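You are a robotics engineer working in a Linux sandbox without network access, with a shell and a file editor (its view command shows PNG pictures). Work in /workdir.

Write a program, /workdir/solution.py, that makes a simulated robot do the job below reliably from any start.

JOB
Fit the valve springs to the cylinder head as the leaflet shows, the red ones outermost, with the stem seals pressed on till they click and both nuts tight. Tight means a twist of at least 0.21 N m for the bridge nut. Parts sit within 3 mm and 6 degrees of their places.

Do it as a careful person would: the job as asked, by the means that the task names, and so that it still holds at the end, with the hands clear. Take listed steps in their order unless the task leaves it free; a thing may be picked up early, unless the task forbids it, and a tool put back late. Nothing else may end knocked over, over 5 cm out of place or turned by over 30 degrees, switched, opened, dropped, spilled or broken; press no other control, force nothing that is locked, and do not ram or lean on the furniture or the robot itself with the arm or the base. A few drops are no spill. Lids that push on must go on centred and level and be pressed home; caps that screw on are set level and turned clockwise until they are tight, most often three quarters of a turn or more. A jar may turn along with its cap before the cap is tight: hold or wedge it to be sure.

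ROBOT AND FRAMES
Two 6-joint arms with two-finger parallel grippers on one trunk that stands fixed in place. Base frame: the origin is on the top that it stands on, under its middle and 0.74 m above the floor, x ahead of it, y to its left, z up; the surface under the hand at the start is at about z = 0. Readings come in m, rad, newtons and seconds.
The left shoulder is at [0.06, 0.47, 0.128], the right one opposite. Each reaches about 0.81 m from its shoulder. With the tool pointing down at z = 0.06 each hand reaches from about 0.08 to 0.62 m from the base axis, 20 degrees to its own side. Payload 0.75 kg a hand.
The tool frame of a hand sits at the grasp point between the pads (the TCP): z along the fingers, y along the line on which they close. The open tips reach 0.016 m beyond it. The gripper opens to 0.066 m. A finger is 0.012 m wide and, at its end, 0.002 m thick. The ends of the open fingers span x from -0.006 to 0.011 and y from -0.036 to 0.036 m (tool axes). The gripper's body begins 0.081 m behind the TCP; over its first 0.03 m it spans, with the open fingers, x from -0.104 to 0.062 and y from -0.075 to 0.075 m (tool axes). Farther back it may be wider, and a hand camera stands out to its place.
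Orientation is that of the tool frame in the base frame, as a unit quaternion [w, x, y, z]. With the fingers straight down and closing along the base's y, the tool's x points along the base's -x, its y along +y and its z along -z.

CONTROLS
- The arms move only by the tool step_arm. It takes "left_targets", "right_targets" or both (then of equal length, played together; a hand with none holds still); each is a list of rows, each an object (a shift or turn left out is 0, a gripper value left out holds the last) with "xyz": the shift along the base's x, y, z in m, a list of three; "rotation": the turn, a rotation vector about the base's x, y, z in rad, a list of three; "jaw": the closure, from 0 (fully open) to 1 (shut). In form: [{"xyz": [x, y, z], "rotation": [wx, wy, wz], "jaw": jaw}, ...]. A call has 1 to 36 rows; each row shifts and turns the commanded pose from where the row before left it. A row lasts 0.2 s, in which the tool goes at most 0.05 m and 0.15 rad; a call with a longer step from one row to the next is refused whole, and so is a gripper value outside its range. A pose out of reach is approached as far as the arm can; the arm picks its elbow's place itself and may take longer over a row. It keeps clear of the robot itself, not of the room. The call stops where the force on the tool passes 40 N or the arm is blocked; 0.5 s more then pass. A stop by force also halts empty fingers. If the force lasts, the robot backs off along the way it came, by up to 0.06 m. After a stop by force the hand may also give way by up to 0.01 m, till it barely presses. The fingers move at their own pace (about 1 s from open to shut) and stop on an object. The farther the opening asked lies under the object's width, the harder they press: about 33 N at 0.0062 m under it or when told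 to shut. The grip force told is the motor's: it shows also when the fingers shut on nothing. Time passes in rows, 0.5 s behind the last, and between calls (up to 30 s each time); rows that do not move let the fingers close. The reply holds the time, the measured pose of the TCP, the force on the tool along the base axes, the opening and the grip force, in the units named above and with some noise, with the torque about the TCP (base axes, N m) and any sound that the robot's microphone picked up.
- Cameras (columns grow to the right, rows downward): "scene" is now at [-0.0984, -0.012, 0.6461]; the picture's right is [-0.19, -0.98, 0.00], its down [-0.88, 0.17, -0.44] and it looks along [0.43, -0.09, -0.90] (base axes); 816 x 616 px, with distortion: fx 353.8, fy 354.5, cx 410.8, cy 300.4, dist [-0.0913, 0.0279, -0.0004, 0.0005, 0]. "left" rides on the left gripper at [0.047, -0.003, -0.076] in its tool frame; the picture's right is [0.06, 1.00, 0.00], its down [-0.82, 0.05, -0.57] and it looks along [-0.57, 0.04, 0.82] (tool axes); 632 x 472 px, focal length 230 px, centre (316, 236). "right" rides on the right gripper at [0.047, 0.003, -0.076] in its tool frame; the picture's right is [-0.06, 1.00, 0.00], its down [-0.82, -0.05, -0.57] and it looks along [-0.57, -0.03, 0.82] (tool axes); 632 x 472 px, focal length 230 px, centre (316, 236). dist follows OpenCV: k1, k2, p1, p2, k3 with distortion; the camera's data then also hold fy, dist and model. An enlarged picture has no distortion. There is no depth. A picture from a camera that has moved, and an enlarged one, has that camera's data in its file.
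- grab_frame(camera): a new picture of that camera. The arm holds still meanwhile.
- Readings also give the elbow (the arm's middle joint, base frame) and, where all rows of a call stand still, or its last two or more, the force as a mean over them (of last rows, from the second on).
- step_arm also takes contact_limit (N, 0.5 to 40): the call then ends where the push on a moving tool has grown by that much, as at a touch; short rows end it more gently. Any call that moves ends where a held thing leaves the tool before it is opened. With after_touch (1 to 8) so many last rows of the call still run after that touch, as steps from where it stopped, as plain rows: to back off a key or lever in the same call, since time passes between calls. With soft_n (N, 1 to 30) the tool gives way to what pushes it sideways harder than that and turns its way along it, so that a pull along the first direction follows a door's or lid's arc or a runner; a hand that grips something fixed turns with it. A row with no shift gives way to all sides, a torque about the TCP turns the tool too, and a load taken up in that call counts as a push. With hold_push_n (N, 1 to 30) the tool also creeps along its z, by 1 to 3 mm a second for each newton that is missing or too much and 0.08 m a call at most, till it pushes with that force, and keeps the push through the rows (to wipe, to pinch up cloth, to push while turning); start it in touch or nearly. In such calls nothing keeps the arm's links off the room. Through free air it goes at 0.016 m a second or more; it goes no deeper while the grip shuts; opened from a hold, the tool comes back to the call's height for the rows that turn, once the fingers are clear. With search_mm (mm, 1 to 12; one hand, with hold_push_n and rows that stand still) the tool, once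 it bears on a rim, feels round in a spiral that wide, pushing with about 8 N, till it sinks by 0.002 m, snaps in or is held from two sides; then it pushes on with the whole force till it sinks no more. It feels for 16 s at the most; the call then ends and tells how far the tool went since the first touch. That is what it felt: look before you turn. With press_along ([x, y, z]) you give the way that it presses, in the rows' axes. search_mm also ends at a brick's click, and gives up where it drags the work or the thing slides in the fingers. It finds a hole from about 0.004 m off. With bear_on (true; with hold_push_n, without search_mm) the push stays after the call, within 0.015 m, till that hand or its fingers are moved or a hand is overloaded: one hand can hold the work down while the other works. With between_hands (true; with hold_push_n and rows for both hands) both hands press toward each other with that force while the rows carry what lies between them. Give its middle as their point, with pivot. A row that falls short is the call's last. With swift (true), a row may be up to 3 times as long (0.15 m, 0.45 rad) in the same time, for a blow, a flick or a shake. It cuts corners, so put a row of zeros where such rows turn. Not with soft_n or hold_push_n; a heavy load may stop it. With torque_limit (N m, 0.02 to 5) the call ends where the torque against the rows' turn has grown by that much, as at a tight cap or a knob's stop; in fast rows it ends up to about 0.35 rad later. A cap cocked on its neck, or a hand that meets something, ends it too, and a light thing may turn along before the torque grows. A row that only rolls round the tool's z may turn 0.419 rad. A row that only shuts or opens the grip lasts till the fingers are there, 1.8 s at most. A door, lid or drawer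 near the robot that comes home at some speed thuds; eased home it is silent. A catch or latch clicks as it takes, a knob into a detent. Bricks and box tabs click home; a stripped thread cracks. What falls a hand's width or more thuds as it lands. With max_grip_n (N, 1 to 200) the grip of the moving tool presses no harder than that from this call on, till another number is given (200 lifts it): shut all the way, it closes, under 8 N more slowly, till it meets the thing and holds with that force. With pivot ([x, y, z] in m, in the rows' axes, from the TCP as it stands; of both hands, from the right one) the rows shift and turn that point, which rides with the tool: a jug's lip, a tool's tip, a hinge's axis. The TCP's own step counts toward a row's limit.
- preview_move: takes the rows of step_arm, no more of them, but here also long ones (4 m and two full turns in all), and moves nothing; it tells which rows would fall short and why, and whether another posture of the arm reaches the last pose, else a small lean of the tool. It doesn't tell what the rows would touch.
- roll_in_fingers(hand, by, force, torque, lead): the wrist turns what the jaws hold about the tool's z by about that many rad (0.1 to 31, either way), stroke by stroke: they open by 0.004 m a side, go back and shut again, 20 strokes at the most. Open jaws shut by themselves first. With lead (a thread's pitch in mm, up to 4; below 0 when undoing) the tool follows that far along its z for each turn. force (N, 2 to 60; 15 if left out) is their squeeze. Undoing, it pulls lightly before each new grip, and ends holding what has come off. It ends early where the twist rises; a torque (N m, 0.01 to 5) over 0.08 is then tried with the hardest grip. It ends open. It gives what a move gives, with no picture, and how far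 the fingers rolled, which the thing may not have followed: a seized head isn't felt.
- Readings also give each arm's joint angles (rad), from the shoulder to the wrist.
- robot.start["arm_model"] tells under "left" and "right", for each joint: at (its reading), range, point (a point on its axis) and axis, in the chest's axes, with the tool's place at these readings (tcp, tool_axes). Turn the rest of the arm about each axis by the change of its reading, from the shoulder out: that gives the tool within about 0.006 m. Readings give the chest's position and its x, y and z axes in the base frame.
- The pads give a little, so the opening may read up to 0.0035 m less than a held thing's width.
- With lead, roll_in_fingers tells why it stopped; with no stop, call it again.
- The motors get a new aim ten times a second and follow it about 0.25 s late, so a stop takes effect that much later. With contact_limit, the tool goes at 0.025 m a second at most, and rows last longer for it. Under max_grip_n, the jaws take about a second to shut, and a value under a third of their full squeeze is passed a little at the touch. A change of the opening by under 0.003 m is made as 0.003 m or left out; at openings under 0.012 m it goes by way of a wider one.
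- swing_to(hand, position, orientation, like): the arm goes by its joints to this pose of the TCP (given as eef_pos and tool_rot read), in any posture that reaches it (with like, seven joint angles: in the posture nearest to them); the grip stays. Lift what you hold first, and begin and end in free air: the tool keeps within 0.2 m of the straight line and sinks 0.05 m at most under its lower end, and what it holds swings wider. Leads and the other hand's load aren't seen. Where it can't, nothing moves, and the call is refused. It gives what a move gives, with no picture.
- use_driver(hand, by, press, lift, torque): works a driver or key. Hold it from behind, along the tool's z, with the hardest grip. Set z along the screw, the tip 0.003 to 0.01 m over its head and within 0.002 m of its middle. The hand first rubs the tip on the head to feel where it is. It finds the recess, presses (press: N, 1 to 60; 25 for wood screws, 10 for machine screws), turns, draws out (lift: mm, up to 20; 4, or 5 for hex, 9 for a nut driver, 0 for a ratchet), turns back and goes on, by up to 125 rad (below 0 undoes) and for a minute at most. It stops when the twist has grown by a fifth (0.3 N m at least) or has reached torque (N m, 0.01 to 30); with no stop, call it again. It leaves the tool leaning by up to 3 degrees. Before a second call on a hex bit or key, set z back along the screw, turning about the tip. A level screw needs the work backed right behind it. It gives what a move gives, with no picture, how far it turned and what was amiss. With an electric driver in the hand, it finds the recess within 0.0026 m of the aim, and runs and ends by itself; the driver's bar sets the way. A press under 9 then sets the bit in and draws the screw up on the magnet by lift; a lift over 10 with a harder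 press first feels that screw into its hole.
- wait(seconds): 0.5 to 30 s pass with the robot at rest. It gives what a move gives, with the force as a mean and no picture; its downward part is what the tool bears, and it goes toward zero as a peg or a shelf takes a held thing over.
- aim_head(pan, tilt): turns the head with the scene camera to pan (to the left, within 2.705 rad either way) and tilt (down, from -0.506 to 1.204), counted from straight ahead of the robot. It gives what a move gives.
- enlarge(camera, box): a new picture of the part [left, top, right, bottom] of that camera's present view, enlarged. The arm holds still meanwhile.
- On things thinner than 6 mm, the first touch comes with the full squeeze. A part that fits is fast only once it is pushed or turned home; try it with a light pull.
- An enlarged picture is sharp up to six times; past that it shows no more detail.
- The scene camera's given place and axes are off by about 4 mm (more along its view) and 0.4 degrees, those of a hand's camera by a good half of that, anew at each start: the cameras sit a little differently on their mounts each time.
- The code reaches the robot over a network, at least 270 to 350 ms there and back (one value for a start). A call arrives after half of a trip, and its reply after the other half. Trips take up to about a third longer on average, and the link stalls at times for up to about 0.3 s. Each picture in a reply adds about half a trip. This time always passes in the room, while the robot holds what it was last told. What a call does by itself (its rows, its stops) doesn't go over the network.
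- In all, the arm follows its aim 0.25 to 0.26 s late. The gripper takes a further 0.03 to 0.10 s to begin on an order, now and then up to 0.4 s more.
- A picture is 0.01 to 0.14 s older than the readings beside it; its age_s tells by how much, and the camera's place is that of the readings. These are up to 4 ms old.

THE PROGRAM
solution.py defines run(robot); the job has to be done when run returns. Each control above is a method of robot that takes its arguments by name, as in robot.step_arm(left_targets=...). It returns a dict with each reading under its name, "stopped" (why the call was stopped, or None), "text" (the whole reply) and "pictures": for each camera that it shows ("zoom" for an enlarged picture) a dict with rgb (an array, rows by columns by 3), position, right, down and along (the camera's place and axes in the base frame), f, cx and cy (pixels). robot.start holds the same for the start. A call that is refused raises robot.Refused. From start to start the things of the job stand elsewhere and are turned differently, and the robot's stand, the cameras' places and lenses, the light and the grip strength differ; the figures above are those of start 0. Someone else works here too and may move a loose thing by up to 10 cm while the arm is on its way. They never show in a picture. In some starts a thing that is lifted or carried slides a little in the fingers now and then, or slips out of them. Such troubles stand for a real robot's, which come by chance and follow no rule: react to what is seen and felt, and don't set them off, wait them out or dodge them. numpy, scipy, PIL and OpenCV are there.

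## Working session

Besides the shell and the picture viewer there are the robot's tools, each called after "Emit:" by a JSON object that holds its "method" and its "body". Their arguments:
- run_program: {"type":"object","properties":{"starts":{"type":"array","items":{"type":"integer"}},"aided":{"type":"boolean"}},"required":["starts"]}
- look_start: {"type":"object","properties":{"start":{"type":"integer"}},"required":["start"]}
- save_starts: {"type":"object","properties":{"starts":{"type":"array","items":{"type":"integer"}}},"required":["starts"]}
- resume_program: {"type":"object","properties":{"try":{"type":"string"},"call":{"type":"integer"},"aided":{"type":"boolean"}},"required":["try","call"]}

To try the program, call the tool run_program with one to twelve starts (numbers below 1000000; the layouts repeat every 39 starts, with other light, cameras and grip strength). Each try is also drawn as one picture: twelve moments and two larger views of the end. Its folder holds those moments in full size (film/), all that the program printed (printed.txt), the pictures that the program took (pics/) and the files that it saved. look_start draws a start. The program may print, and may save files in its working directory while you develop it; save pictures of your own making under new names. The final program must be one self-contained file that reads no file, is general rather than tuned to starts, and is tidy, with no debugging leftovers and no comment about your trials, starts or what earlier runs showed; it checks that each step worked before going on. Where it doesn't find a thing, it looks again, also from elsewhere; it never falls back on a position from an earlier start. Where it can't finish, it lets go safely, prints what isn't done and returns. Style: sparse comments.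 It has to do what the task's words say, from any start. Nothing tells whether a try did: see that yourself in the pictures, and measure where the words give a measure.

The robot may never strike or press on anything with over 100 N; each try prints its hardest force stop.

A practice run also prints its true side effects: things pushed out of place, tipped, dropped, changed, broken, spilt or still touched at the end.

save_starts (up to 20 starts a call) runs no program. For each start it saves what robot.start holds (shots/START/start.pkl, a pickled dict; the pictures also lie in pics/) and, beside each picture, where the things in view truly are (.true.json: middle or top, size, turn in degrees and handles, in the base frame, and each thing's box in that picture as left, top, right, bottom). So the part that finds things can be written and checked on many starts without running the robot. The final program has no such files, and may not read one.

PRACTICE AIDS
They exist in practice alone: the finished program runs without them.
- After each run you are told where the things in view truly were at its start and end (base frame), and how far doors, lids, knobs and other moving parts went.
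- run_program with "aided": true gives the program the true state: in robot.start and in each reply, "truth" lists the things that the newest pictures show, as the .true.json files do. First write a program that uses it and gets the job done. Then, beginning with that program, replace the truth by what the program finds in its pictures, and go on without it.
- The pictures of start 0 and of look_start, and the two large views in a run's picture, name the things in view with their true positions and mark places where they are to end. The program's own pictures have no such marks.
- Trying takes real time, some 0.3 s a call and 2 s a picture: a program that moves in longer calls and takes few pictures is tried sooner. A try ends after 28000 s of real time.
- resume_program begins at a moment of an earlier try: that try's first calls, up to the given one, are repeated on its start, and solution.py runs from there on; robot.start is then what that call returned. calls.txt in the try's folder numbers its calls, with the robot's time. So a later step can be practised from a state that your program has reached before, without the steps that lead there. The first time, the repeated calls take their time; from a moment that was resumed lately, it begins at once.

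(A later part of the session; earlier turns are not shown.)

```bash
cd /workdir && ls && wc -l src/*.py && cat src/a_geom.py src/b_vision.py
```

```text
an1.py
an2.py
build.py
cal.py
cal_head.py
dm.py
dv.py
exp
kin.py
lg.py
lv.sh
mont.py
old
pics
py
replay.py
runs
shots
sm.sh
solution.py
src
start0
tmp
truth.py
   94 src/a_geom.py
  376 src/b_vision.py
  191 src/c_things.py
  193 src/d_chart.py
  227 src/e_arm.py
  183 src/f_plan.py
  217 src/g_bench.py
  203 src/h_job.py
   96 src/z_dev.py
 1780 total
"""Fits stem seals, springs, retainers, bridge and nuts to the cylinder head."""
import copy
import itertools
from functools import cache, cached_property

import cv2
import numpy as np
from scipy import ndimage
from scipy.spatial.transform import Rotation

MM = 0.001
DEG = np.pi / 180
EX, EY, UP = np.eye(3)
DOWN = np.diag([-1.0, 1.0, -1.0])


# ---------------------------------------------------------------- geometry

def norm(v):
    return np.linalg.norm(v, axis=-1)


def unit(v):
    return v / (norm(v)[..., None] + 1e-12)


def turn(vector):
    return Rotation.from_rotvec(vector).as_matrix()


def turn_vector(rot):
    return Rotation.from_matrix(rot).as_rotvec()


def about(axis, angles):
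    return turn(np.multiply.outer(angles, axis))


def frame(rot=np.eye(3), pos=(0, 0, 0)):
    pose = np.zeros(np.broadcast_shapes(np.shape(rot)[:-2], np.shape(pos)[:-1]) + (4, 4))
    pose[..., :3, :3], pose[..., :3, 3], pose[..., 3, 3] = rot, pos, 1
    return pose


def inv(pose):
    return np.linalg.inv(pose)


def carry(pose, points):
    if pose.ndim > 2:
        return points @ pose[:, :3, :3].swapaxes(1, 2) + pose[:, None, :3, 3]
    return np.asarray(points) @ pose[:3, :3].T + pose[:3, 3]


def shifted(pose, by):
    return frame(pose[..., :3, :3], pose[..., :3, 3] + by)


def heading(pose):
    return np.arctan2(pose[1, 0], pose[0, 0])


def angle(a, b):
    return np.arccos(np.clip(unit(a) @ unit(b), -1, 1))


def shortest_turn(a, b):
    normal = np.cross(a, b)
    if norm(normal) < 1e-9:
        normal = np.cross(a, (0.6, 0.64, 0.48))
    return turn(unit(normal) * angle(a, b))


def axis_frame(axis, pos):
    return frame(shortest_turn(UP, axis), pos)


def twist(goal, pose):
    """Shift and turn that take pose to goal."""
    return np.r_[goal[:3, 3] - pose[:3, 3], turn_vector(goal[:3, :3] @ pose[:3, :3].T)]


def twisted(pose, by):
    return frame(turn(by[3:]) @ pose[:3, :3], pose[:3, 3] + by[:3])


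def circle(count):
    a = np.arange(count) * 2 * np.pi / count
    return np.c_[np.cos(a), np.sin(a), 0 * a]


def spread(shift, rotation):
    """Information matrix of a pose that is known to within these errors."""
    return np.diag(np.r_[np.ones(3) / shift, np.ones(3) / rotation] ** 2)


# ---------------------------------------------------------------- pictures

# hue, its tolerance and the least saturation
TINTS = {"green": (136, 16, 0.42), "red": (2, 14, 0.35), "blue": (208, 14, 0.52),
         "brass": (52, 22, 0.14), "orange": (27, 11, 0.42)}


class Shot:
    """A picture with its lens and its place in the room."""

    def __init__(self, rgb, f, centre, pose):
        self.rgb, self.f, self.centre, self.pose = rgb, f, np.array(centre), pose
        self.clear = np.ones(rgb.shape[:2], np.uint8)

    @classmethod
    def of(cls, picture):
        axes = Rotation.from_matrix(np.c_[picture["right"], picture["down"], picture["along"]])
        return cls(picture["rgb"], picture["f"], (picture["cx"] - 0.5, picture["cy"] - 0.5),
                   frame(axes.as_matrix(), picture["position"]))

    @property
    def eye(self):
        return self.pose[:3, 3]

    def pixels(self, points):
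        p = (points - self.eye) @ self.pose[:3, :3]
        return p[..., :2] / np.maximum(p[..., 2:], 5 * MM) * self.f + self.centre

    def ray(self, pixel):
        return unit(self.pose[:3, :3] @ np.r_[(pixel - self.centre) / self.f, 1])

    def at_height(self, pixel, z):
        ray = self.ray(pixel)
        return self.eye + ray * (z - self.eye[2]) / ray[2]

    def box(self, points):
        """The smallest part of the picture, of the picture's shape, that shows these points."""
        size = np.array(self.rgb.shape[1::-1])
        pixels = self.pixels(points).clip(0, size)
        half = size / 2 * np.clip((np.ptp(pixels, axis=0) / size).max(), 1 / 6, 0.99)
        middle = ((pixels.min(0) + pixels.max(0)) / 2).clip(half, size - half)
        return np.r_[middle - half, middle + half].clip(0).tolist()

    def hide(self, points, margin=0):
        """Leaves the part of the picture that these points cover out of all fits."""
        hull = cv2.convexHull(self.pixels(points).clip(-2e4, 2e4).round().astype(np.int32))
        cv2.fillConvexPoly(self.clear, hull, 0)
        if margin:
            cv2.polylines(self.clear, [hull], True, 0, 2 * int(margin) + 1)

    def copy(self, masks=True):
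        shot = copy.copy(self)
        shot.clear = self.clear.copy() if masks else np.ones_like(self.clear)
        return shot

    def covered(self, points, margin=0):
        rest = self.copy(masks=False)
        rest.hide(points, margin)
        return self.clear * (1 - rest.clear)

    def redrawn(self, rot, f, centre, size):
        """What another lens at the same spot would show."""
        def lens(f, c):
            return np.array([[f, 0, c[0]], [0, f, c[1]], [0, 0, 1]])

        warp = lens(f, centre) @ rot.T @ self.pose[:3, :3] @ np.linalg.inv(lens(self.f, self.centre))
        rgb = cv2.GaussianBlur(self.rgb, (0, 0), 0.4 * self.f / f) if self.f > 1.3 * f else self.rgb
        shot = Shot(cv2.warpPerspective(rgb, warp, size, borderMode=cv2.BORDER_REPLICATE),
                    f, centre, frame(rot, self.eye))
        shot.clear = cv2.warpPerspective(self.clear, warp, size, flags=cv2.INTER_NEAREST)
        return shot

    def scaled(self, pixel_size):
        k = self.eye[2] / pixel_size / self.f
        return self.redrawn(self.pose[:3, :3], self.f * k, self.centre * k,
                            (int(self.rgb.shape[1] * k), int(self.rgb.shape[0] * k)))

    def facing(self, point, pixel_size, half):
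        rot = shortest_turn(self.pose[:3, 2], point - self.eye) @ self.pose[:3, :3]
        half = int(half / pixel_size)
        return self.redrawn(rot, norm(point - self.eye) / pixel_size, (half, half), (2 * half + 1,) * 2)

    @cached_property
    def slopes(self):
        """The colour gradient's square, and its direction as a doubled angle (0 in grain)."""
        smooth = cv2.GaussianBlur(self.rgb.astype(np.float32), (0, 0), 0.8)
        gx, gy = (cv2.Sobel(smooth, -1, a, 1 - a, scale=1 / 8) for a in (1, 0))
        xx, xy, yy = (np.einsum("ijk,ijk->ij", a, b) for a, b in ((gx, gx), (gx, gy), (gy, gy)))
        power = xx + yy
        grain = 4 * np.median(power[::3, ::3]) + 2
        return np.dstack([power, (xx - yy) / (power + grain), 2 * xy / (power + grain)])

    @cached_property
    def ridges(self):
        """The gradient's direction where it is steeper than round about."""
        power = self.slopes[..., 0]
        return self.slopes[..., 1:] * (power / (cv2.GaussianBlur(power, (0, 0), 2) + 1) - 0.6).clip(0, 1.3)[..., None]

    def tint(self, name):
        hue, width, least = TINTS[name]
        smooth = cv2.GaussianBlur(self.rgb.astype(np.float32), (0, 0), 0.8)
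        h, s, _ = cv2.split(cv2.cvtColor(smooth + 5, cv2.COLOR_RGB2HSV))
        off = abs((h - hue + 180) % 360 - 180) / width
        return np.clip(3 - 2 * off, 0, 1) * np.clip((s - least) / 0.12 + 0.5, 0, 1) * self.clear

    def blot(self, name, gap):
        """The patches of this colour, with gaps of so many pixels closed."""
        disc = cv2.getStructuringElement(cv2.MORPH_ELLIPSE, (int(gap) | 1,) * 2)
        mask = cv2.morphologyEx(self.tint(name), cv2.MORPH_CLOSE, disc) > 0.4
        return ndimage.binary_fill_holes(mask).astype(np.float32)

    def sample(self, layer, pixels):
        u, v = (np.ascontiguousarray(np.atleast_2d(pixels[..., k]), np.float32) for k in (0, 1))
        return cv2.remap(layer, u, v, cv2.INTER_LINEAR)


def distinct(points, tangents, eye, gap):
    """Thins edges out where several of them fall together for this eye."""
    rays = unit(points - eye)
    across = unit(np.cross(rays, tangents))
    off, along = (norm(eye) * ways @ rays.T for ways in (across, np.cross(across, rays)))
    crowd = (np.exp(-(off / (0.3 * MM)) ** 2) * (1 - abs(along) / gap).clip(0)).sum(1)
    kept = np.arange(len(points)) * 0.618 % 1 < 1.2 / crowd
    return points[kept], tangents[kept]


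class Wire:
    """Straight edges, given by their ends in mm."""
    tint = None

    def __init__(self, lines, gap):
        points, tangents = [], []
        for a, b in np.array(lines) * MM:
            count = max(1, round(norm(b - a) / gap))
            points += [a + (b - a) * (k + 0.5) / count for k in range(count)]
            tangents += [unit(b - a)] * count
        self.points, self.tangents = np.array(points), np.array(tangents)

    def edges(self, eye):
        return self.points, self.tangents


class Lathe:
    """A body of revolution about z, given by its outline (radius, height) in mm."""

    def __init__(self, outline, tint=None, gap=1.5 * MM, foot=0):
        self.outline, self.tint, self.gap = (np.array(outline) + (0, foot)) * MM, tint, gap
        self.radius, self.top = self.outline.max(0)
        self.bottom = self.outline[:, 1].min()
        self.size = np.hypot(self.radius, self.top)
        self.grain = self.size / 100
        self.hull = np.vstack([circle(24) * r + UP * z for r, z in self.outline])
        matter = np.zeros(self.cells(self.outline).max(0)[::-1] + 3, np.uint8)
        self.matter = cv2.erode(cv2.fillPoly(matter, [self.cells(self.outline)], 1), np.ones((3, 3)))
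        self.views = {}

    def cells(self, outline):
        return ((outline - (0, self.bottom)) * 1e4 + (0, 1)).round().astype(np.int32)

    def holds(self, points):
        col, row = np.moveaxis(self.cells(np.stack([norm(points[..., :2]), points[..., 2]], -1)), -1, 0)
        return self.matter[row.clip(0, len(self.matter) - 1), col.clip(0, self.matter.shape[1] - 1)] > 0

    def shown(self, points, tangents, eye):
        points, tangents = np.vstack(points), np.vstack(tangents)
        rays = points[:, None] + unit(eye - points)[:, None] * (np.linspace(0.09, 1, 36) ** 2 * 0.04)[:, None]
        free = ~self.holds(rays).any(1)
        return distinct(points[free], tangents[free], eye, self.gap)

    def seen_from(self, eye):
        points, tangents = [], []
        for (r, z), (r2, z2) in zip(self.outline, np.roll(self.outline, -1, 0)):
            if r > 0:
                ring = circle(int(2 * np.pi * r / self.gap))
                points.append(ring * r + UP * z)
                tangents.append(np.cross(UP, ring))
            if r == r2 and z2 > z + self.gap and eye[0] > r > 0:
                heights = np.arange(z + self.gap / 2, z2, self.gap)[:, None]
                for side in (-1, 1):
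                    points.append(turn(UP * side * np.arccos(r / eye[0])) @ EX * r + UP * heights)
                    tangents.append(UP + 0 * heights)
        return self.shown(points, tangents, eye)

    def edges(self, eye):
        key = round(angle(eye, UP) / (2 * DEG)), round(np.log(norm(eye)) * 4)
        if key not in self.views:
            self.views[key] = self.seen_from(turn(EY * key[0] * 2 * DEG) @ UP * np.exp(key[1] / 4))
        rot = turn(UP * np.arctan2(eye[1], eye[0]))
        return tuple(a @ rot.T for a in self.views[key])


class Coil(Lathe):
    """A spring: two end rings and the wire between them."""
    RING = [(10.5, 16.9), (12.3, 16.9), (13, 17.6), (13, 19.3), (12.3, 20), (10.5, 20), (9.8, 19.3), (9.8, 17.6)]
    mean, wire, pitch = 11.4 * MM, 1.55 * MM, 7.45 * MM

    def __init__(self, tint):
        super().__init__(self.RING, tint, 2 * MM)

    def holds(self, points):
        x, y, z = np.moveaxis(points, -1, 0)
        beside = (z - self.pitch * (np.arctan2(y, x) / (2 * np.pi) - 0.5)) % self.pitch - self.pitch / 2
        in_wire = (np.hypot(np.hypot(x, y) - self.mean, beside) < 0.9 * self.wire) & (abs(z) < self.top - self.wire)
        return in_wire | super().holds(np.stack([x, y, abs(z)], -1))

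    def edges(self, eye):
        ring = circle(32)
        points = [ring * r + UP * z * end for r, z in self.outline[2:7] for end in (-1, 1)]
        tangents = [np.cross(UP, ring)] * len(points)
        z = np.linspace(-1, 1, 150) * (self.top - 3 * self.wire)
        cos, sin = np.cos(z / self.pitch * 2 * np.pi), np.sin(z / self.pitch * 2 * np.pi)
        core = np.c_[self.mean * cos, self.mean * sin, z]
        along = unit(np.c_[-self.mean * sin, self.mean * cos, 0 * z + self.pitch / (2 * np.pi)])
        aside = unit(np.cross(along, eye - core)) * self.wire
        return self.shown(points + [core + aside, core - aside], tangents + [along, along], eye)


class Block:
    """A box with upright holes; its half sizes and its holes (y, radius) in mm."""

    def __init__(self, half, holes=(), tint=None, gap=4 * MM):
        self.half, self.tint, self.gap = np.array(half) * MM, tint, gap
        corners = np.array(list(itertools.product((-1, 1), repeat=3)))
        self.hull, self.size = corners * self.half, norm(self.half)
        self.grain = self.size / 300
        self.sides = [(a + b, Wire([(a * half, b * half)], gap))
                      for a, b in itertools.combinations(corners, 2) if (a != b).sum() == 1]
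        self.holes = [(y * MM, r * MM) for y, r in holes]

    def edges(self, eye):
        found = [wire.edges(eye) for side, wire in self.sides if (side * eye > 2 * self.half).any()]
        for y, r in self.holes:
            ring = circle(int(12 * r / self.gap))
            found.append((ring * r + (0, y, np.sign(eye[2]) * self.half[2]), np.cross(UP, ring)))
        return tuple(np.vstack(column) for column in zip(*found))


class Group:
    """Several shapes, each at its offset."""
    tint = None

    def __init__(self, pieces):
        self.pieces = pieces

    def edges(self, eye):
        found = [(shape.edges(eye - at), at) for shape, at in self.pieces]
        return np.vstack([e[0] + at for e, at in found]), np.vstack([e[1] for e, _ in found])


def drawn(shot, shape, pose):
    """The shape's edge points in the room, their pixels and their normals in the picture."""
    points, tangents = shape.edges(carry(inv(pose), shot.eye))
    points = carry(pose, points)
    pixels = shot.pixels(points)
    along = unit(shot.pixels(points + 1e-5 * tangents @ pose[:3, :3].T) - pixels)
    return points, pixels, along[:, ::-1] * (-1, 1)


def doubled(normals):
    return np.c_[normals[:, 0] ** 2 - normals[:, 1] ** 2, 2 * normals[:, 0] * normals[:, 1]]


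def rim(pixels):
    """Which points lie on the outline, and the way out from each of them."""
    ways = circle(32)[:, :2]
    reach = pixels @ ways.T
    reach -= reach.max(0)
    outer = reach.max(1) > -0.01 * np.ptp(pixels, axis=0).max()
    return outer, ways[reach.argmax(1)[outer]]


def trace(shot, pixels, normals, reach):
    """For each edge point, how far off the picture's edge lies and how plain that is."""
    pace = max(0.5, reach / 10)
    steps = np.arange(-reach - pace, reach + 1.1 * pace, pace)
    grid = pixels[:, None] + steps[:, None] * normals[:, None]
    slopes = shot.sample(shot.slopes, grid)
    plain = np.einsum("nsk,nk->ns", slopes[..., 1:], doubled(normals))
    power = np.sqrt(slopes[..., 0] * (1 + plain).clip(0))
    before, middle, after = power[:, :-2], power[:, 1:-1], power[:, 2:]
    merit = ((middle >= before) & (middle > after) & (plain[:, 1:-1] > 0.25)) * plain[:, 1:-1] \
        * np.sqrt(middle) * np.exp(-1.5 * (steps[1:-1] / reach) ** 2)
    best = np.arange(len(pixels)), merit.argmax(1)
    bend = np.minimum(before[best] + after[best] - 2 * middle[best], -1e-6)
    offset = steps[1:-1][best[1]] + pace * (0.5 * (before[best] - after[best]) / bend).clip(-1, 1)
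    in_view = shot.sample(shot.clear, grid).all(1)
    return offset, plain[:, 1:-1][best] * (merit[best] > 0) * in_view, in_view


def fit(shot, shape, pose, reaches, prior=spread(0.03, 0.6), expected=None):
    """Draws the shape's edges onto those of the picture; gives the pose and its information."""
    expected = pose if expected is None else expected
    for reach in reaches:
        points, pixels, normals = drawn(shot, shape, pose)
        offset, plain, _ = trace(shot, pixels, normals, reach)
        local = (points - shot.eye) @ shot.pose[:3, :3]
        by_shift = np.c_[normals, -(normals * local[:, :2]).sum(1) / local[:, 2]] * shot.f / local[:, 2:]
        by_shift = by_shift @ shot.pose[:3, :3].T
        slope = np.c_[by_shift, np.cross(points - pose[:3, 3], by_shift)]
        scale, step, pull = max(0.45, reach / 4), np.zeros(6), prior @ twist(expected, pose)
        for ease in (3, 2, 1, 1, 1):
            weight = plain / (1 + ((offset - slope @ step) / (scale * ease)) ** 2)
            weight *= min(1, 30 / (weight.sum() + 1e-9)) / scale ** 2
            information = slope.T @ (slope * weight[:, None])
            step = np.linalg.solve(information + prior, slope.T @ (weight * offset) + pull)
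        pose = twisted(pose, step)
    return pose, information


def agreement(shot, shape, pose, reach=1.5):
    """The share of the shape's edges in view that the picture shows, in the direction that fares worst."""
    _, pixels, normals = drawn(shot, shape, pose)
    offset, plain, in_view = trace(shot, pixels, normals, reach)
    weights = (normals @ circle(12)[:6, :2].T) ** 2 * in_view[:, None]
    return ((plain * np.exp(-(offset / reach) ** 2)) @ weights / (weights.sum(0) + 3 + 0.04 * in_view.sum())).min()


def nearby(eye, pose, tilts, depths):
    """The pose tilted by these degrees about its x and y, and moved by these mm away from the eye."""
    rots = turn([(a * DEG, b * DEG, 0) for a in tilts for b in tilts])
    return np.concatenate([shifted(pose @ frame(rots), unit(pose[:3, 3] - eye) * depth * MM) for depth in depths])


def sweep(shot, shape, poses, span, blur=1.0, level=False, colour=1.5):
    """Slides each pose across the picture by up to span pixels; gives (score, pose), best first."""
    ways = cv2.GaussianBlur(shot.ridges * shot.clear[..., None], (0, 0), blur)
    layers = [ways[..., 0], ways[..., 1]]
    if shape.tint and colour:
        layers.append(cv2.GaussianBlur(shot.blot(shape.tint, 7), (0, 0), blur))
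    padded = np.pad(layers, ((0, 0), (2 * span + 1,) * 2, (2 * span + 1,) * 2))
    windows = np.lib.stride_tricks.sliding_window_view(padded, (2 * span + 1,) * 2, (1, 2))
    grid = np.arange(-span, span + 1) / max(span, 1)
    far = 0.05 * (grid[:, None] ** 2 + grid ** 2)

    def summed(layer, pixels, weights):
        u, v = (pixels.round().astype(int) + span + 1).clip(0, np.array(windows.shape[2:0:-1]) - 1).T
        return np.tensordot(weights.astype(np.float32), windows[layer, v, u], 1)

    drawings = [drawn(shot, shape, pose)[1:] for pose in poses]
    usual, found = np.mean([len(pixels) for pixels, _ in drawings]), []
    for pose, (pixels, normals) in zip(poses, drawings):
        score = (sum(summed(k, pixels, doubled(normals)[:, k]) for k in (0, 1)) - 0.15 * len(pixels)) / usual - far
        if shape.tint and colour:
            outer, out = rim(pixels)
            beside = np.r_[pixels[outer] - 2 * out, pixels[outer] + 2 * out]
            score += summed(2, beside, np.repeat((colour, -colour), len(out)) / len(out))
        v, u = np.unravel_index(score.argmax(), score.shape)
        here = shot.pixels(pose[:3, 3])
        there = here + (u - span, v - span)
        if level:
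            pose = frame(pose[:3, :3], shot.at_height(there, pose[2, 3]))
        else:
            swing = frame(shortest_turn(shot.ray(here), shot.ray(there)))
            pose = shifted(swing @ shifted(pose, -shot.eye), shot.eye)
        found.append((score[v, u], pose))
    return sorted(found, key=lambda item: -item[0])


def explained(shot, shape, pose, hull):
    """The share of the picture's edges within the part's outline that the shape accounts for."""
    _, pixels, normals = drawn(shot, shape, pose)
    stroke = normals[:, ::-1] * (-1, 1) * 0.6 * shape.gap * shot.f / norm(pose[:3, 3] - shot.eye)
    lines = np.ones(shot.clear.shape, np.uint8)
    cv2.polylines(lines, np.stack([pixels - stroke, pixels + stroke], 1).round().astype(np.int32), False, 0)
    weight = shot.slopes[..., 0] ** 0.5 * norm(shot.slopes[..., 1:]) ** 2 * shot.covered(carry(pose, hull), 3)
    near = np.exp(-(cv2.distanceTransform(lines, cv2.DIST_L2, 3) / 2.5) ** 2)
    return (weight * near).sum() / (weight.sum() + 1e-6)


def filled(shot, shape, pose):
    """How far the shape's outline and the patch of its colour are the same."""
    inside, blot = shot.covered(carry(pose, shape.hull)), shot.blot(shape.tint, 7)
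    near = cv2.dilate(inside, np.ones((15, 15)))
    return (blot * inside).sum() / (np.maximum(blot * near, inside).sum() + 1e-6)
```

```bash
cd /workdir && cat src/c_things.py src/d_chart.py
```

```text
# ---------------------------------------------------------------- the things of the job

class Solid:
    """A box (three half sizes in mm) or a drum (radius and half height), for keeping clear of."""

    def __init__(self, half, pose, loose=False):
        self.half, self.pose, self.loose = np.array(half) * MM, pose, loose

    def at(self, pose):
        return Solid(self.half / MM, pose @ self.pose, self.loose)

    def gap(self, points):
        local = carry(inv(self.pose), points)
        if len(self.half) == 2:
            local = np.stack([norm(local[..., :2]), local[..., 2]], -1)
        beyond = abs(local) - self.half
        return norm(beyond.clip(0)) + beyond.max(-1).clip(None, 0)

    def may_hide(self, part, eye):
        """Whether it lies on the eye's side of a plane that parts it from the part."""
        gap = self.gap(part.middle)
        away = unit(self.gap(part.middle + np.eye(3) * MM) - self.gap(part.middle - np.eye(3) * MM))
        return ((part.middle - part.hull) @ away).max() - 2 * MM < gap < min(0.1, away @ (part.middle - eye))

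    @property
    def corners(self):
        if len(self.half) == 2:
            return carry(self.pose, np.vstack([circle(16) * self.half[0] + UP * z * self.half[1] for z in (-1, 1)]))
        return carry(self.pose, np.array(list(itertools.product((-1, 1), repeat=3))) * self.half)


def standing(half, x=0, y=0, z=0):
    return Solid(half, frame(pos=np.array([x, y, z + half[-1]]) * MM))


def gap_to(solids, points):
    return np.min([points[..., 2]] + [solid.gap(points) for solid in solids], axis=0)


class Fixture:
    """Something that stands level on the table, with its frame at a known height."""

    def __init__(self, name, shape, rough, solids, height=0.0):
        self.name, self.shape, self.rough, self.solids, self.height = name, shape, rough, solids, height


def board(name, half, top, pegs):
    pieces = [(Block(half + (7,)), UP * 7 * MM)]
    pieces += [(Lathe([(0, 14), (r, 14), (r, top), (0, top)], gap=2 * MM), np.array([x, y, 0]) * MM)
               for x, y, r in pegs]
    return Fixture(name, Group(pieces), Group(pieces),
                   [standing(half + (27,), z=-40)] + [standing((r, top / 2), x, y) for x, y, r in pegs])


def cylinder_head():
    post = Lathe([(0, 0), (9.2, 0), (9.2, 1.5), (5.2, 1.5), (5.2, 13.3), (4.8, 13.7), (2.5, 13.7),
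                  (2.5, 41.2), (2, 41.7), (0, 41.7)], gap=2 * MM)
    stud = Lathe([(0, 0), (3.9, 0), (3.9, 67.8), (3, 68.7), (0, 68.7)], gap=2 * MM)
    labels = [[(-36 + 6 * a, y + 9.9 * b, 0.1) for a, b in ((1, 1), (1, -1), (-1, -1), (-1, 1))] for y in STEMS]
    labels = [(corners[k - 1], corners[k]) for corners in labels for k in range(4)]
    deck = [((x, -108, 4), (x, 108, 4)) for x in (-59.7, -53.5, 53.5, 59.7)] \
        + [((-46, y, 0), (46, y, 0)) for y in (-125.1, 125.1)]
    shape = Group([(post, EY * y * MM) for y in STEMS] + [(stud, EY * y * MM) for y in STUDS]
                  + [(Wire(labels, 2 * MM), 0 * EY), (Wire(deck, 4 * MM), 0 * EY)])
    solids = [standing((63, 125, 36), z=-72), standing((75, 140, 27), z=-112)]
    solids += [standing((3.2, 112, 2), x) for x in (-56.6, 56.6)]
    solids += [standing(half, y=y) for y in STEMS for half in ((2.5, 20.85), (5.2, 6.85))]
    solids += [standing((3.9, 34.35), y=y) for y in STUDS]
    return Fixture("head", shape, Wire(labels + deck, 7 * MM), solids, 72 * MM)


def leaflet():
    lean = turn(EY * 27 * DEG)
    lines = [((0, -205, 3), (0, 205, 3))] + [(lean @ (-1.4, y, 8), lean @ (-1.4, y, 120)) for y in (-210, 210)]
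    card = Solid((6, 222, 155), frame(lean, lean @ (0.003, 0, 0.152)))
    return Fixture("leaflet", Wire(lines, 4 * MM), Wire(lines, 7 * MM), [card])


STEMS, STUDS = (75, 25, -25, -75), (113, -113)
HEAD, LEAFLET = cylinder_head(), leaflet()
BOARDS = (board("spring board", (60, 105), 18.5,
                [(x, y, r) for x, r in ((29.6, 8.5), (-33.5, 4.6)) for y in (-78, -26, 26, 78)]),
          board("retainer board", (80, 135), 21.5,
                [(-44.6, y, 3.1) for y in (110, 64, 18, -28)] + [(-51.6, -85, 4), (-1.7, -105, 4)]))
ROBOT = [standing((112, 10), 60, y) for y in (-470, 470)] + [standing((75, 90), 60, y) for y in (-470, 470)] \
    + [standing((45, 200), -10)]


def directions(count):
    k = np.arange(count) + 0.5
    z = 1 - 2 * k / count
    return np.r_[[UP, -UP], np.c_[np.sqrt(1 - z * z)[:, None] * np.c_[np.cos(2.4 * k), np.sin(2.4 * k)], z]]


class Round:
    """A kind of round part; its z points up when it is fitted.

    It is held on its band. Its foot meets the stem or stud at entry and is home at seat, in mm over the deck.
    rests tells for each tilt at which it may be set down how many grips it then still takes.
    """
    either_way, certain = False, 0.38

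    def __init__(self, name, count, outline, tint, band, entry, seat, rests):
        height = max(z for _, z in outline)
        self.entry, self.seat, self.rests = (entry + height / 2) * MM, (seat + height / 2) * MM, rests
        self.name, self.count, self.band = name, count, (np.array(band) - height / 2) * MM
        self.shape = self.detail = Lathe(outline, tint, (0.6 + height / 16) * MM if height < 20 else 1.5 * MM, -height / 2)
        self.radius, self.top, self.size = self.shape.radius, self.shape.top, self.shape.size
        self.pixel, self.span = self.size / 24, 16 * MM
        self.hull, self.solid = self.shape.hull, Solid((self.radius / MM, height / 2), frame(), True)

    def guesses(self, ray):
        return [shortest_turn(UP, axis) for axis in directions(180) if axis @ ray < 0.1 or not self.either_way]

    def variants(self, view, close, pose):
        pose = sweep(view, self.shape, nearby(view.eye, pose, (-7, 0, 7), (-12, -6, 0, 6, 12)), 3, 0.6, colour=0.3)[0][1]
        poses = nearby(view.eye, pose, (-8, -4, 0, 4, 8), (-6, -3, 0, 3, 6))
        return [sweep(close, self.shape, poses, 9, colour=0)[0][1]]

    def alike(self, a, b):
        return angle(a[:3, 2], b[:3, 2]) < 20 * DEG


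class Spring(Round):
    either_way, certain = True, 0.26

    def __init__(self, tint):
        tube = [(10.5, 0), (12.3, 0), (13, 0.7), (13, 39.3), (12.3, 40), (10.5, 40), (9.8, 39.3), (9.8, 0.7)]
        super().__init__(tint + " spring", 2, tube, tint, (0, 40), 41.7, 0, {0: 1, 90: 1.4})
        self.detail = Coil(tint)

    def variants(self, view, close, pose):
        pose = sweep(view, self.shape, nearby(view.eye, pose, (-7, 0, 7), (-12, -6, 0, 6, 12)), 3, 0.6)[0][1]
        found = []
        for _, pose in sweep(view, self.detail, pose @ frame(about(UP, np.arange(0, 360, 45) * DEG)), 5, 0.6)[:2]:
            pose = fit(view, self.detail, pose, (2, 1.5, 1.5), spread(0.005, 0.2))[0]
            turns = np.arange(-1.25, 1.3, 0.25)
            screwed = pose @ frame(about(UP, turns * 2 * np.pi), np.outer(turns, UP * self.detail.pitch))
            found.append(sweep(close, self.detail, screwed, 3, colour=0)[0][1])
        return found


class Bar:
    """The bridge; its y runs along it."""
    name, count, either_way, certain = "bridge", 1, True, 0.38
    shape = detail = Block((17, 128, 5), [(y, 7.5) for y in STEMS] + [(y, 4.8) for y in STUDS], "orange")
    radius, top, size, pixel, span = 17 * MM, 5 * MM, shape.size, 1.8 * MM, 0.13
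    hull = np.array(list(itertools.product((-17, 0, 17), range(-128, 129, 8), (-5, 5)))) * MM
    solid = Solid((17, 128, 5), frame(), True)
    entry, seat, rests = 73.7 * MM, 50 * MM, {0: 1}

    def guesses(self, ray):
        return about(UP, np.arange(0, 180, 3) * DEG)

    def variants(self, view, close, pose):
        turns = itertools.product((-5, 0, 5), range(-90, 90, 12), (-1.5, 0, 1.5))
        poses = [pose @ frame(about(UP, c * DEG) @ about(EX, a * DEG) @ about(EY, b * DEG)) for a, b, c in turns]
        return [p for _, p in sweep(view, self.shape, poses, 10, 0.6)[:3]]

    def alike(self, a, b):
        return abs(a[:3, 1] @ b[:3, 1]) > np.cos(4 * DEG)


SEAL = Round("seal", 4, [(6.28, 0), (7.6, 0), (7.6, 8), (6.2, 8), (7.2, 9), (7.2, 9.8), (7.6, 10.4), (7.2, 11), (7.2, 12),
                         (6.2, 13), (4.1, 13), (3.15, 12.05), (3.15, 8.95), (4.1, 8), (5.7, 8), (5.7, 0.57)],
             "green", (0, 12), 41.7, 6, {0: 1, 90: 1.4, 180: 2.6})
RETAINER = Round("retainer", 4, [(4.9, 0), (8, 0), (9, 1), (9, 5), (12.86, 5), (13.4, 5.54), (13.4, 9.46), (12.86, 10),
                                 (5.43, 10), (3.9, 8.6), (3.9, 1)],
                 None, (5, 10), 41.7, 35, {0: 1, 40: 1.3, 78: 1.8, 90: 2.4, 180: 3})
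NUT = Round("nut", 2, [(4.95, 0), (8.45, 0), (9, 0.55), (9, 5), (14.45, 5), (15, 5.55), (15, 14.45), (14.45, 15),
                       (4.95, 15), (4.35, 14.25), (4.35, 0.75)], "brass", (5, 15), 68.7, 55, {0: 1, 90: 2.2, 180: 3.4})
RED, BLUE, BRIDGE = Spring("red"), Spring("blue"), Bar()


class Part:
    def __init__(self, kind, pose, merit=0.0):
        self.kind, self.pose, self.merit = kind, pose, merit

    @property
    def middle(self):
        return self.pose[:3, 3]

    @property
    def solid(self):
        return self.kind.solid.at(self.pose)

    @property
    def hull(self):
        return carry(self.pose, self.kind.hull)


# ---------------------------------------------------------------- where things and cameras truly are

SHOULDER = {"left": np.array([0.06, 0.47, 0.128]), "right": np.array([0.06, -0.47, 0.128])}
UPPER_ARM, UPPER_BEND, FOREARM, HAND = 0.30585, 0.19596, 0.3, 0.1997


def forward(side, joints):
    q = np.moveaxis(joints, -1, 0)
    upper = about(UP, q[0]) @ about(EY, q[1] + UPPER_BEND)
    fore = about(UP, q[0]) @ about(EY, q[1] + q[2])
    tool = fore @ about(UP, q[3]) @ about(EY, q[4]) @ about(UP, q[5])
    return frame(tool, SHOULDER[side] + upper[..., 2] * UPPER_ARM + fore[..., 2] * FOREARM + tool[..., 2] * HAND)


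def backward(side, pose):
    """Joint angles with the elbow up; out of reach the arm is stretched."""
    x, y, z = np.moveaxis(pose[..., :3, 3] - pose[..., :3, 2] * HAND - SHOULDER[side], -1, 0)
    elbow = np.arccos(((x * x + y * y + z * z - UPPER_ARM ** 2 - FOREARM ** 2) / (2 * UPPER_ARM * FOREARM)).clip(-1, 1))
    lean = np.arctan2(np.hypot(x, y), z) - np.arctan2(FOREARM * np.sin(elbow), UPPER_ARM + FOREARM * np.cos(elbow))
    swing = np.arctan2(y, x)
    w = about(EY, -lean - elbow) @ about(UP, -swing) @ pose[..., :3, :3]
    return np.stack([swing, lean - UPPER_BEND, elbow + UPPER_BEND, np.arctan2(w[..., 1, 2], w[..., 0, 2]),
                     np.arccos(w[..., 2, 2].clip(-1, 1)), np.arctan2(w[..., 2, 1], -w[..., 2, 0])], -1)


class Chart:
    """One running estimate of the joints' offsets, the scene camera's error and the fixtures' places."""

    def __init__(self):
        offsets = np.array([1, 1, 1, 2, 2, 3]) * DEG
        doubts = {"left": offsets, "right": offsets, "scene": np.repeat((6 * MM, 0.4 * DEG), 3)}
        doubts.update({fixture: (0.03, 0.03, 0.1) for fixture in (HEAD, LEAFLET) + BOARDS})
        ends = np.cumsum([len(doubt) for doubt in doubts.values()])
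        self.slots = {key: slice(end - len(doubt), end) for (key, doubt), end in zip(doubts.items(), ends)}
        self.doubt = np.diag(np.concatenate(list(doubts.values())) ** 2)
        self.state = np.zeros(len(self.doubt))
        self.known = []

    def __getitem__(self, key):
        return self.state[self.slots[key]]

    def place(self, fixture):
        x, y, yaw = self[fixture]
        return frame(turn(UP * yaw), (x, y, fixture.height))

    def enter(self, fixture, pose):
        slot = self.slots[fixture]
        self.state[slot] = *pose[:2, 3], heading(pose)
        self.doubt[slot], self.doubt[:, slot] = 0, 0
        self.doubt[slot, slot] = np.diag([0.03, 0.03, 0.1]) ** 2
        self.known += [fixture] * (fixture not in self.known)

    def solids(self):
        return ROBOT + [solid.at(self.place(fixture)) for fixture in self.known for solid in fixture.solids]

    def learn(self, fixture, camera, seen, information):
        """Takes in a sighting; camera() gives the camera's pose under the present estimate."""
        relative, start = inv(camera()) @ seen, self.state.copy()
        noise = inv(information + spread(0.05, 0.5)) + inv(spread(0.5 * MM, 0.003))

        def miss(state):
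            self.state = state
            return twist(camera() @ relative, self.place(fixture))

        state = start
        for _ in range(2):
            error = miss(state)
            slope = np.transpose([(miss(state + 1e-6 * step) - error) / 1e-6 for step in np.eye(len(state))])
            gain = self.doubt @ slope.T @ inv(slope @ self.doubt @ slope.T + noise)
            state = start - gain @ (error + slope @ (start - state))
        self.state, self.doubt = state, self.doubt - gain @ slope @ self.doubt
        self.doubt = (self.doubt + self.doubt.T) / 2

    def loosen(self, side):
        slot = self.slots[side]
        self.doubt[slot, slot] += np.diag([0.5, 0.7, 0.7, 1, 1, 1]) ** 2 * 1e-6


# ---------------------------------------------------------------- finding things

SURE, LIKELY = 0.18, 0.05
LEVEL = np.diag(1 / np.array([0.03, 0.03, 1e-4, 1e-4, 1e-4, 0.2]) ** 2)


def from_above(shots, pixel_size):
    """Joins pictures from one spot into a view straight down on the table."""
    eye, total, weight = shots[0].eye, 0, 1e-3
    size = int(1.36 / pixel_size), int(0.7 / pixel_size)
    centre = (0.68 - eye[1]) / pixel_size, (0.68 - eye[0]) / pixel_size
    for shot in shots:
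        view = shot.redrawn(np.c_[-EY, -EX, -UP], eye[2] / pixel_size, centre, size)
        share = np.minimum(cv2.distanceTransform(view.clear, cv2.DIST_L2, 3), 60)[..., None]
        total, weight = total + view.rgb * share, weight + share
    view.rgb = (total / weight).astype(np.uint8)
    view.clear = cv2.erode((weight[..., 0] > 0.5).astype(np.uint8), np.ones((9, 9)))
    return view


def locate(view, fixture, around, span):
    """A fixture's place in a view from above, and how well it agrees."""
    coarse, fine = view.scaled(2.2 * MM), view.scaled(0.8 * MM)
    poses = [frame(turn(UP * a * DEG), (*around, fixture.height)) for a in range(-30, 31, 2)]
    found = []
    for _, pose in sweep(coarse, fixture.rough, poses, int(span / 0.0022), 0.8, True)[:3]:
        poses = [pose @ frame(turn(UP * a * DEG)) for a in (-1, 0, 1)]
        pose = sweep(fine, fixture.shape, poses, 14, 1.0, True)[0][1]
        pose, _ = fit(fine, fixture.shape, pose, (4, 3, 2), LEVEL)
        found.append((agreement(fine, fixture.shape, pose, 2), pose))
    return max(found, key=lambda item: item[0])


def judged(view, close, kind, pose):
    merit = agreement(close, kind.detail, pose) * explained(close, kind.detail, pose, kind.hull)
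    return Part(kind, pose, merit * (filled(view, kind.shape, pose) if kind.shape.tint else 1))


def close_up(shot, kind, point):
    native = norm(point - shot.eye) * (unit(point - shot.eye) @ shot.pose[:3, 2]) ** 1.5 / shot.f
    return shot.facing(point, max(kind.detail.grain, 0.7 * native), 1.3 * kind.size)


def recognise(shot, kind, poses, span, solids, tries):
    """The part that best explains the picture, starting from these poses and up to span beside them."""
    view = shot.facing(np.mean([pose[:3, 3] for pose in poses], 0), kind.pixel, span + 1.3 * kind.size)
    solids = [solid for solid in solids if solid.gap(poses[0][:3, 3]) < 0.08]
    tried, found = [], []

    def refined(pose):
        close, part = close_up(shot, kind, pose[:3, 3]), Part(kind, pose)
        for solid in solids:
            if solid.may_hide(part, shot.eye):
                close.hide(solid.corners, 2)
        return [judged(view, close, kind, fit(close, kind.detail, variant, (2.5, 2, 1.5, 1.5), spread(0.006, 0.2))[0])
                for variant in kind.variants(view, close, pose)]

    def rank(part):
        return part.merit * (1.15 if abs(np.sin(2 * angle(part.pose[:3, 2], UP))) < 0.15 else 1)

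    for _, pose in itertools.chain.from_iterable(
            sweep(view, kind.shape, some, int(span / kind.pixel), level=span > 0.03) for some in (poses[:1], poses)):
        if len(tried) >= tries or any(part.merit > kind.certain for part in found):
            break
        if not any(kind.alike(pose, other) and norm(view.pixels(pose[:3, 3]) - view.pixels(other[:3, 3])) < 8 for other in tried):
            tried.append(pose)
            found += refined(pose)
    best = max(found, key=rank)
    return best if best.merit > kind.certain else max([best] + refined(best.pose), key=rank)


def rested(part, solids, shifts, doubt):
    """The shift, of those given, that best lets the part lie on what is there."""
    hull = part.hull[::2]
    near = [solid for solid in solids if solid.gap(part.middle) < part.kind.size + norm(shifts).max()]
    gaps = gap_to(near, hull + shifts[:, None]).min(1)
    below = gap_to(near, np.r_[part.middle[:2], hull[:, 2].min()] + shifts)
    return shifts[(abs(gaps) / (0.3 * MM) + below.clip(0) / (2 * MM) + (norm(shifts) / doubt) ** 2).argmin()]


def spot(view, kind):
    """Where in the view a part of this kind most likely lies: by its colour and by edges that run all ways."""
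    blur = 0.7 * kind.radius * view.f / view.eye[2]
    ways = view.slopes[..., 1:] * view.clear[..., None]
    both = cv2.GaussianBlur(np.dstack([norm(ways), ways]), (0, 0), blur)
    mark = both[..., 0] - norm(both[..., 1:])
    if kind.shape.tint:
        blot = view.blot(kind.shape.tint, 7)
        mark *= cv2.GaussianBlur(blot, (0, 0), blur) - cv2.GaussianBlur(blot, (0, 0), 2.5 * blur)
    return np.array(np.unravel_index(mark.argmax(), mark.shape)[::-1]) if mark.max() > 0.02 else None


def lying_about(view, coarse, kind, solids, count):
    """Up to count parts of this kind in a view from above; each is then left out of the coarse view."""
    found, rest = [], coarse.copy()
    for _ in range(count + 5):
        pixel = spot(rest, kind)
        if pixel is None or sum(part.merit > SURE for part in found) >= count:
            break
        line = rest.at_height(pixel, np.arange(0.13, -0.003, -0.002)[:, None])
        point = line[(gap_to(solids, line - UP * kind.top) < 0).argmax()]
        part = recognise(view, kind, [frame(rot, point) for rot in kind.guesses(rest.ray(pixel))], kind.span, solids, 4)
        along = np.arange(-30, 31)[:, None] * MM * unit(part.middle - view.eye)
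        part.pose = shifted(part.pose, rested(part, solids, along, 8 * MM))
        rest.hide(point + circle(12) * kind.radius)
        if part.merit > LIKELY and all(norm(part.middle - other.middle) > kind.top for other in found):
            found.append(part)
            rest.hide(part.hull, 2)
    found = sorted(found, key=lambda part: -part.merit)[:count]
    for part in found:
        coarse.hide(part.hull, 2)
        view.hide(part.hull)
    return found
```

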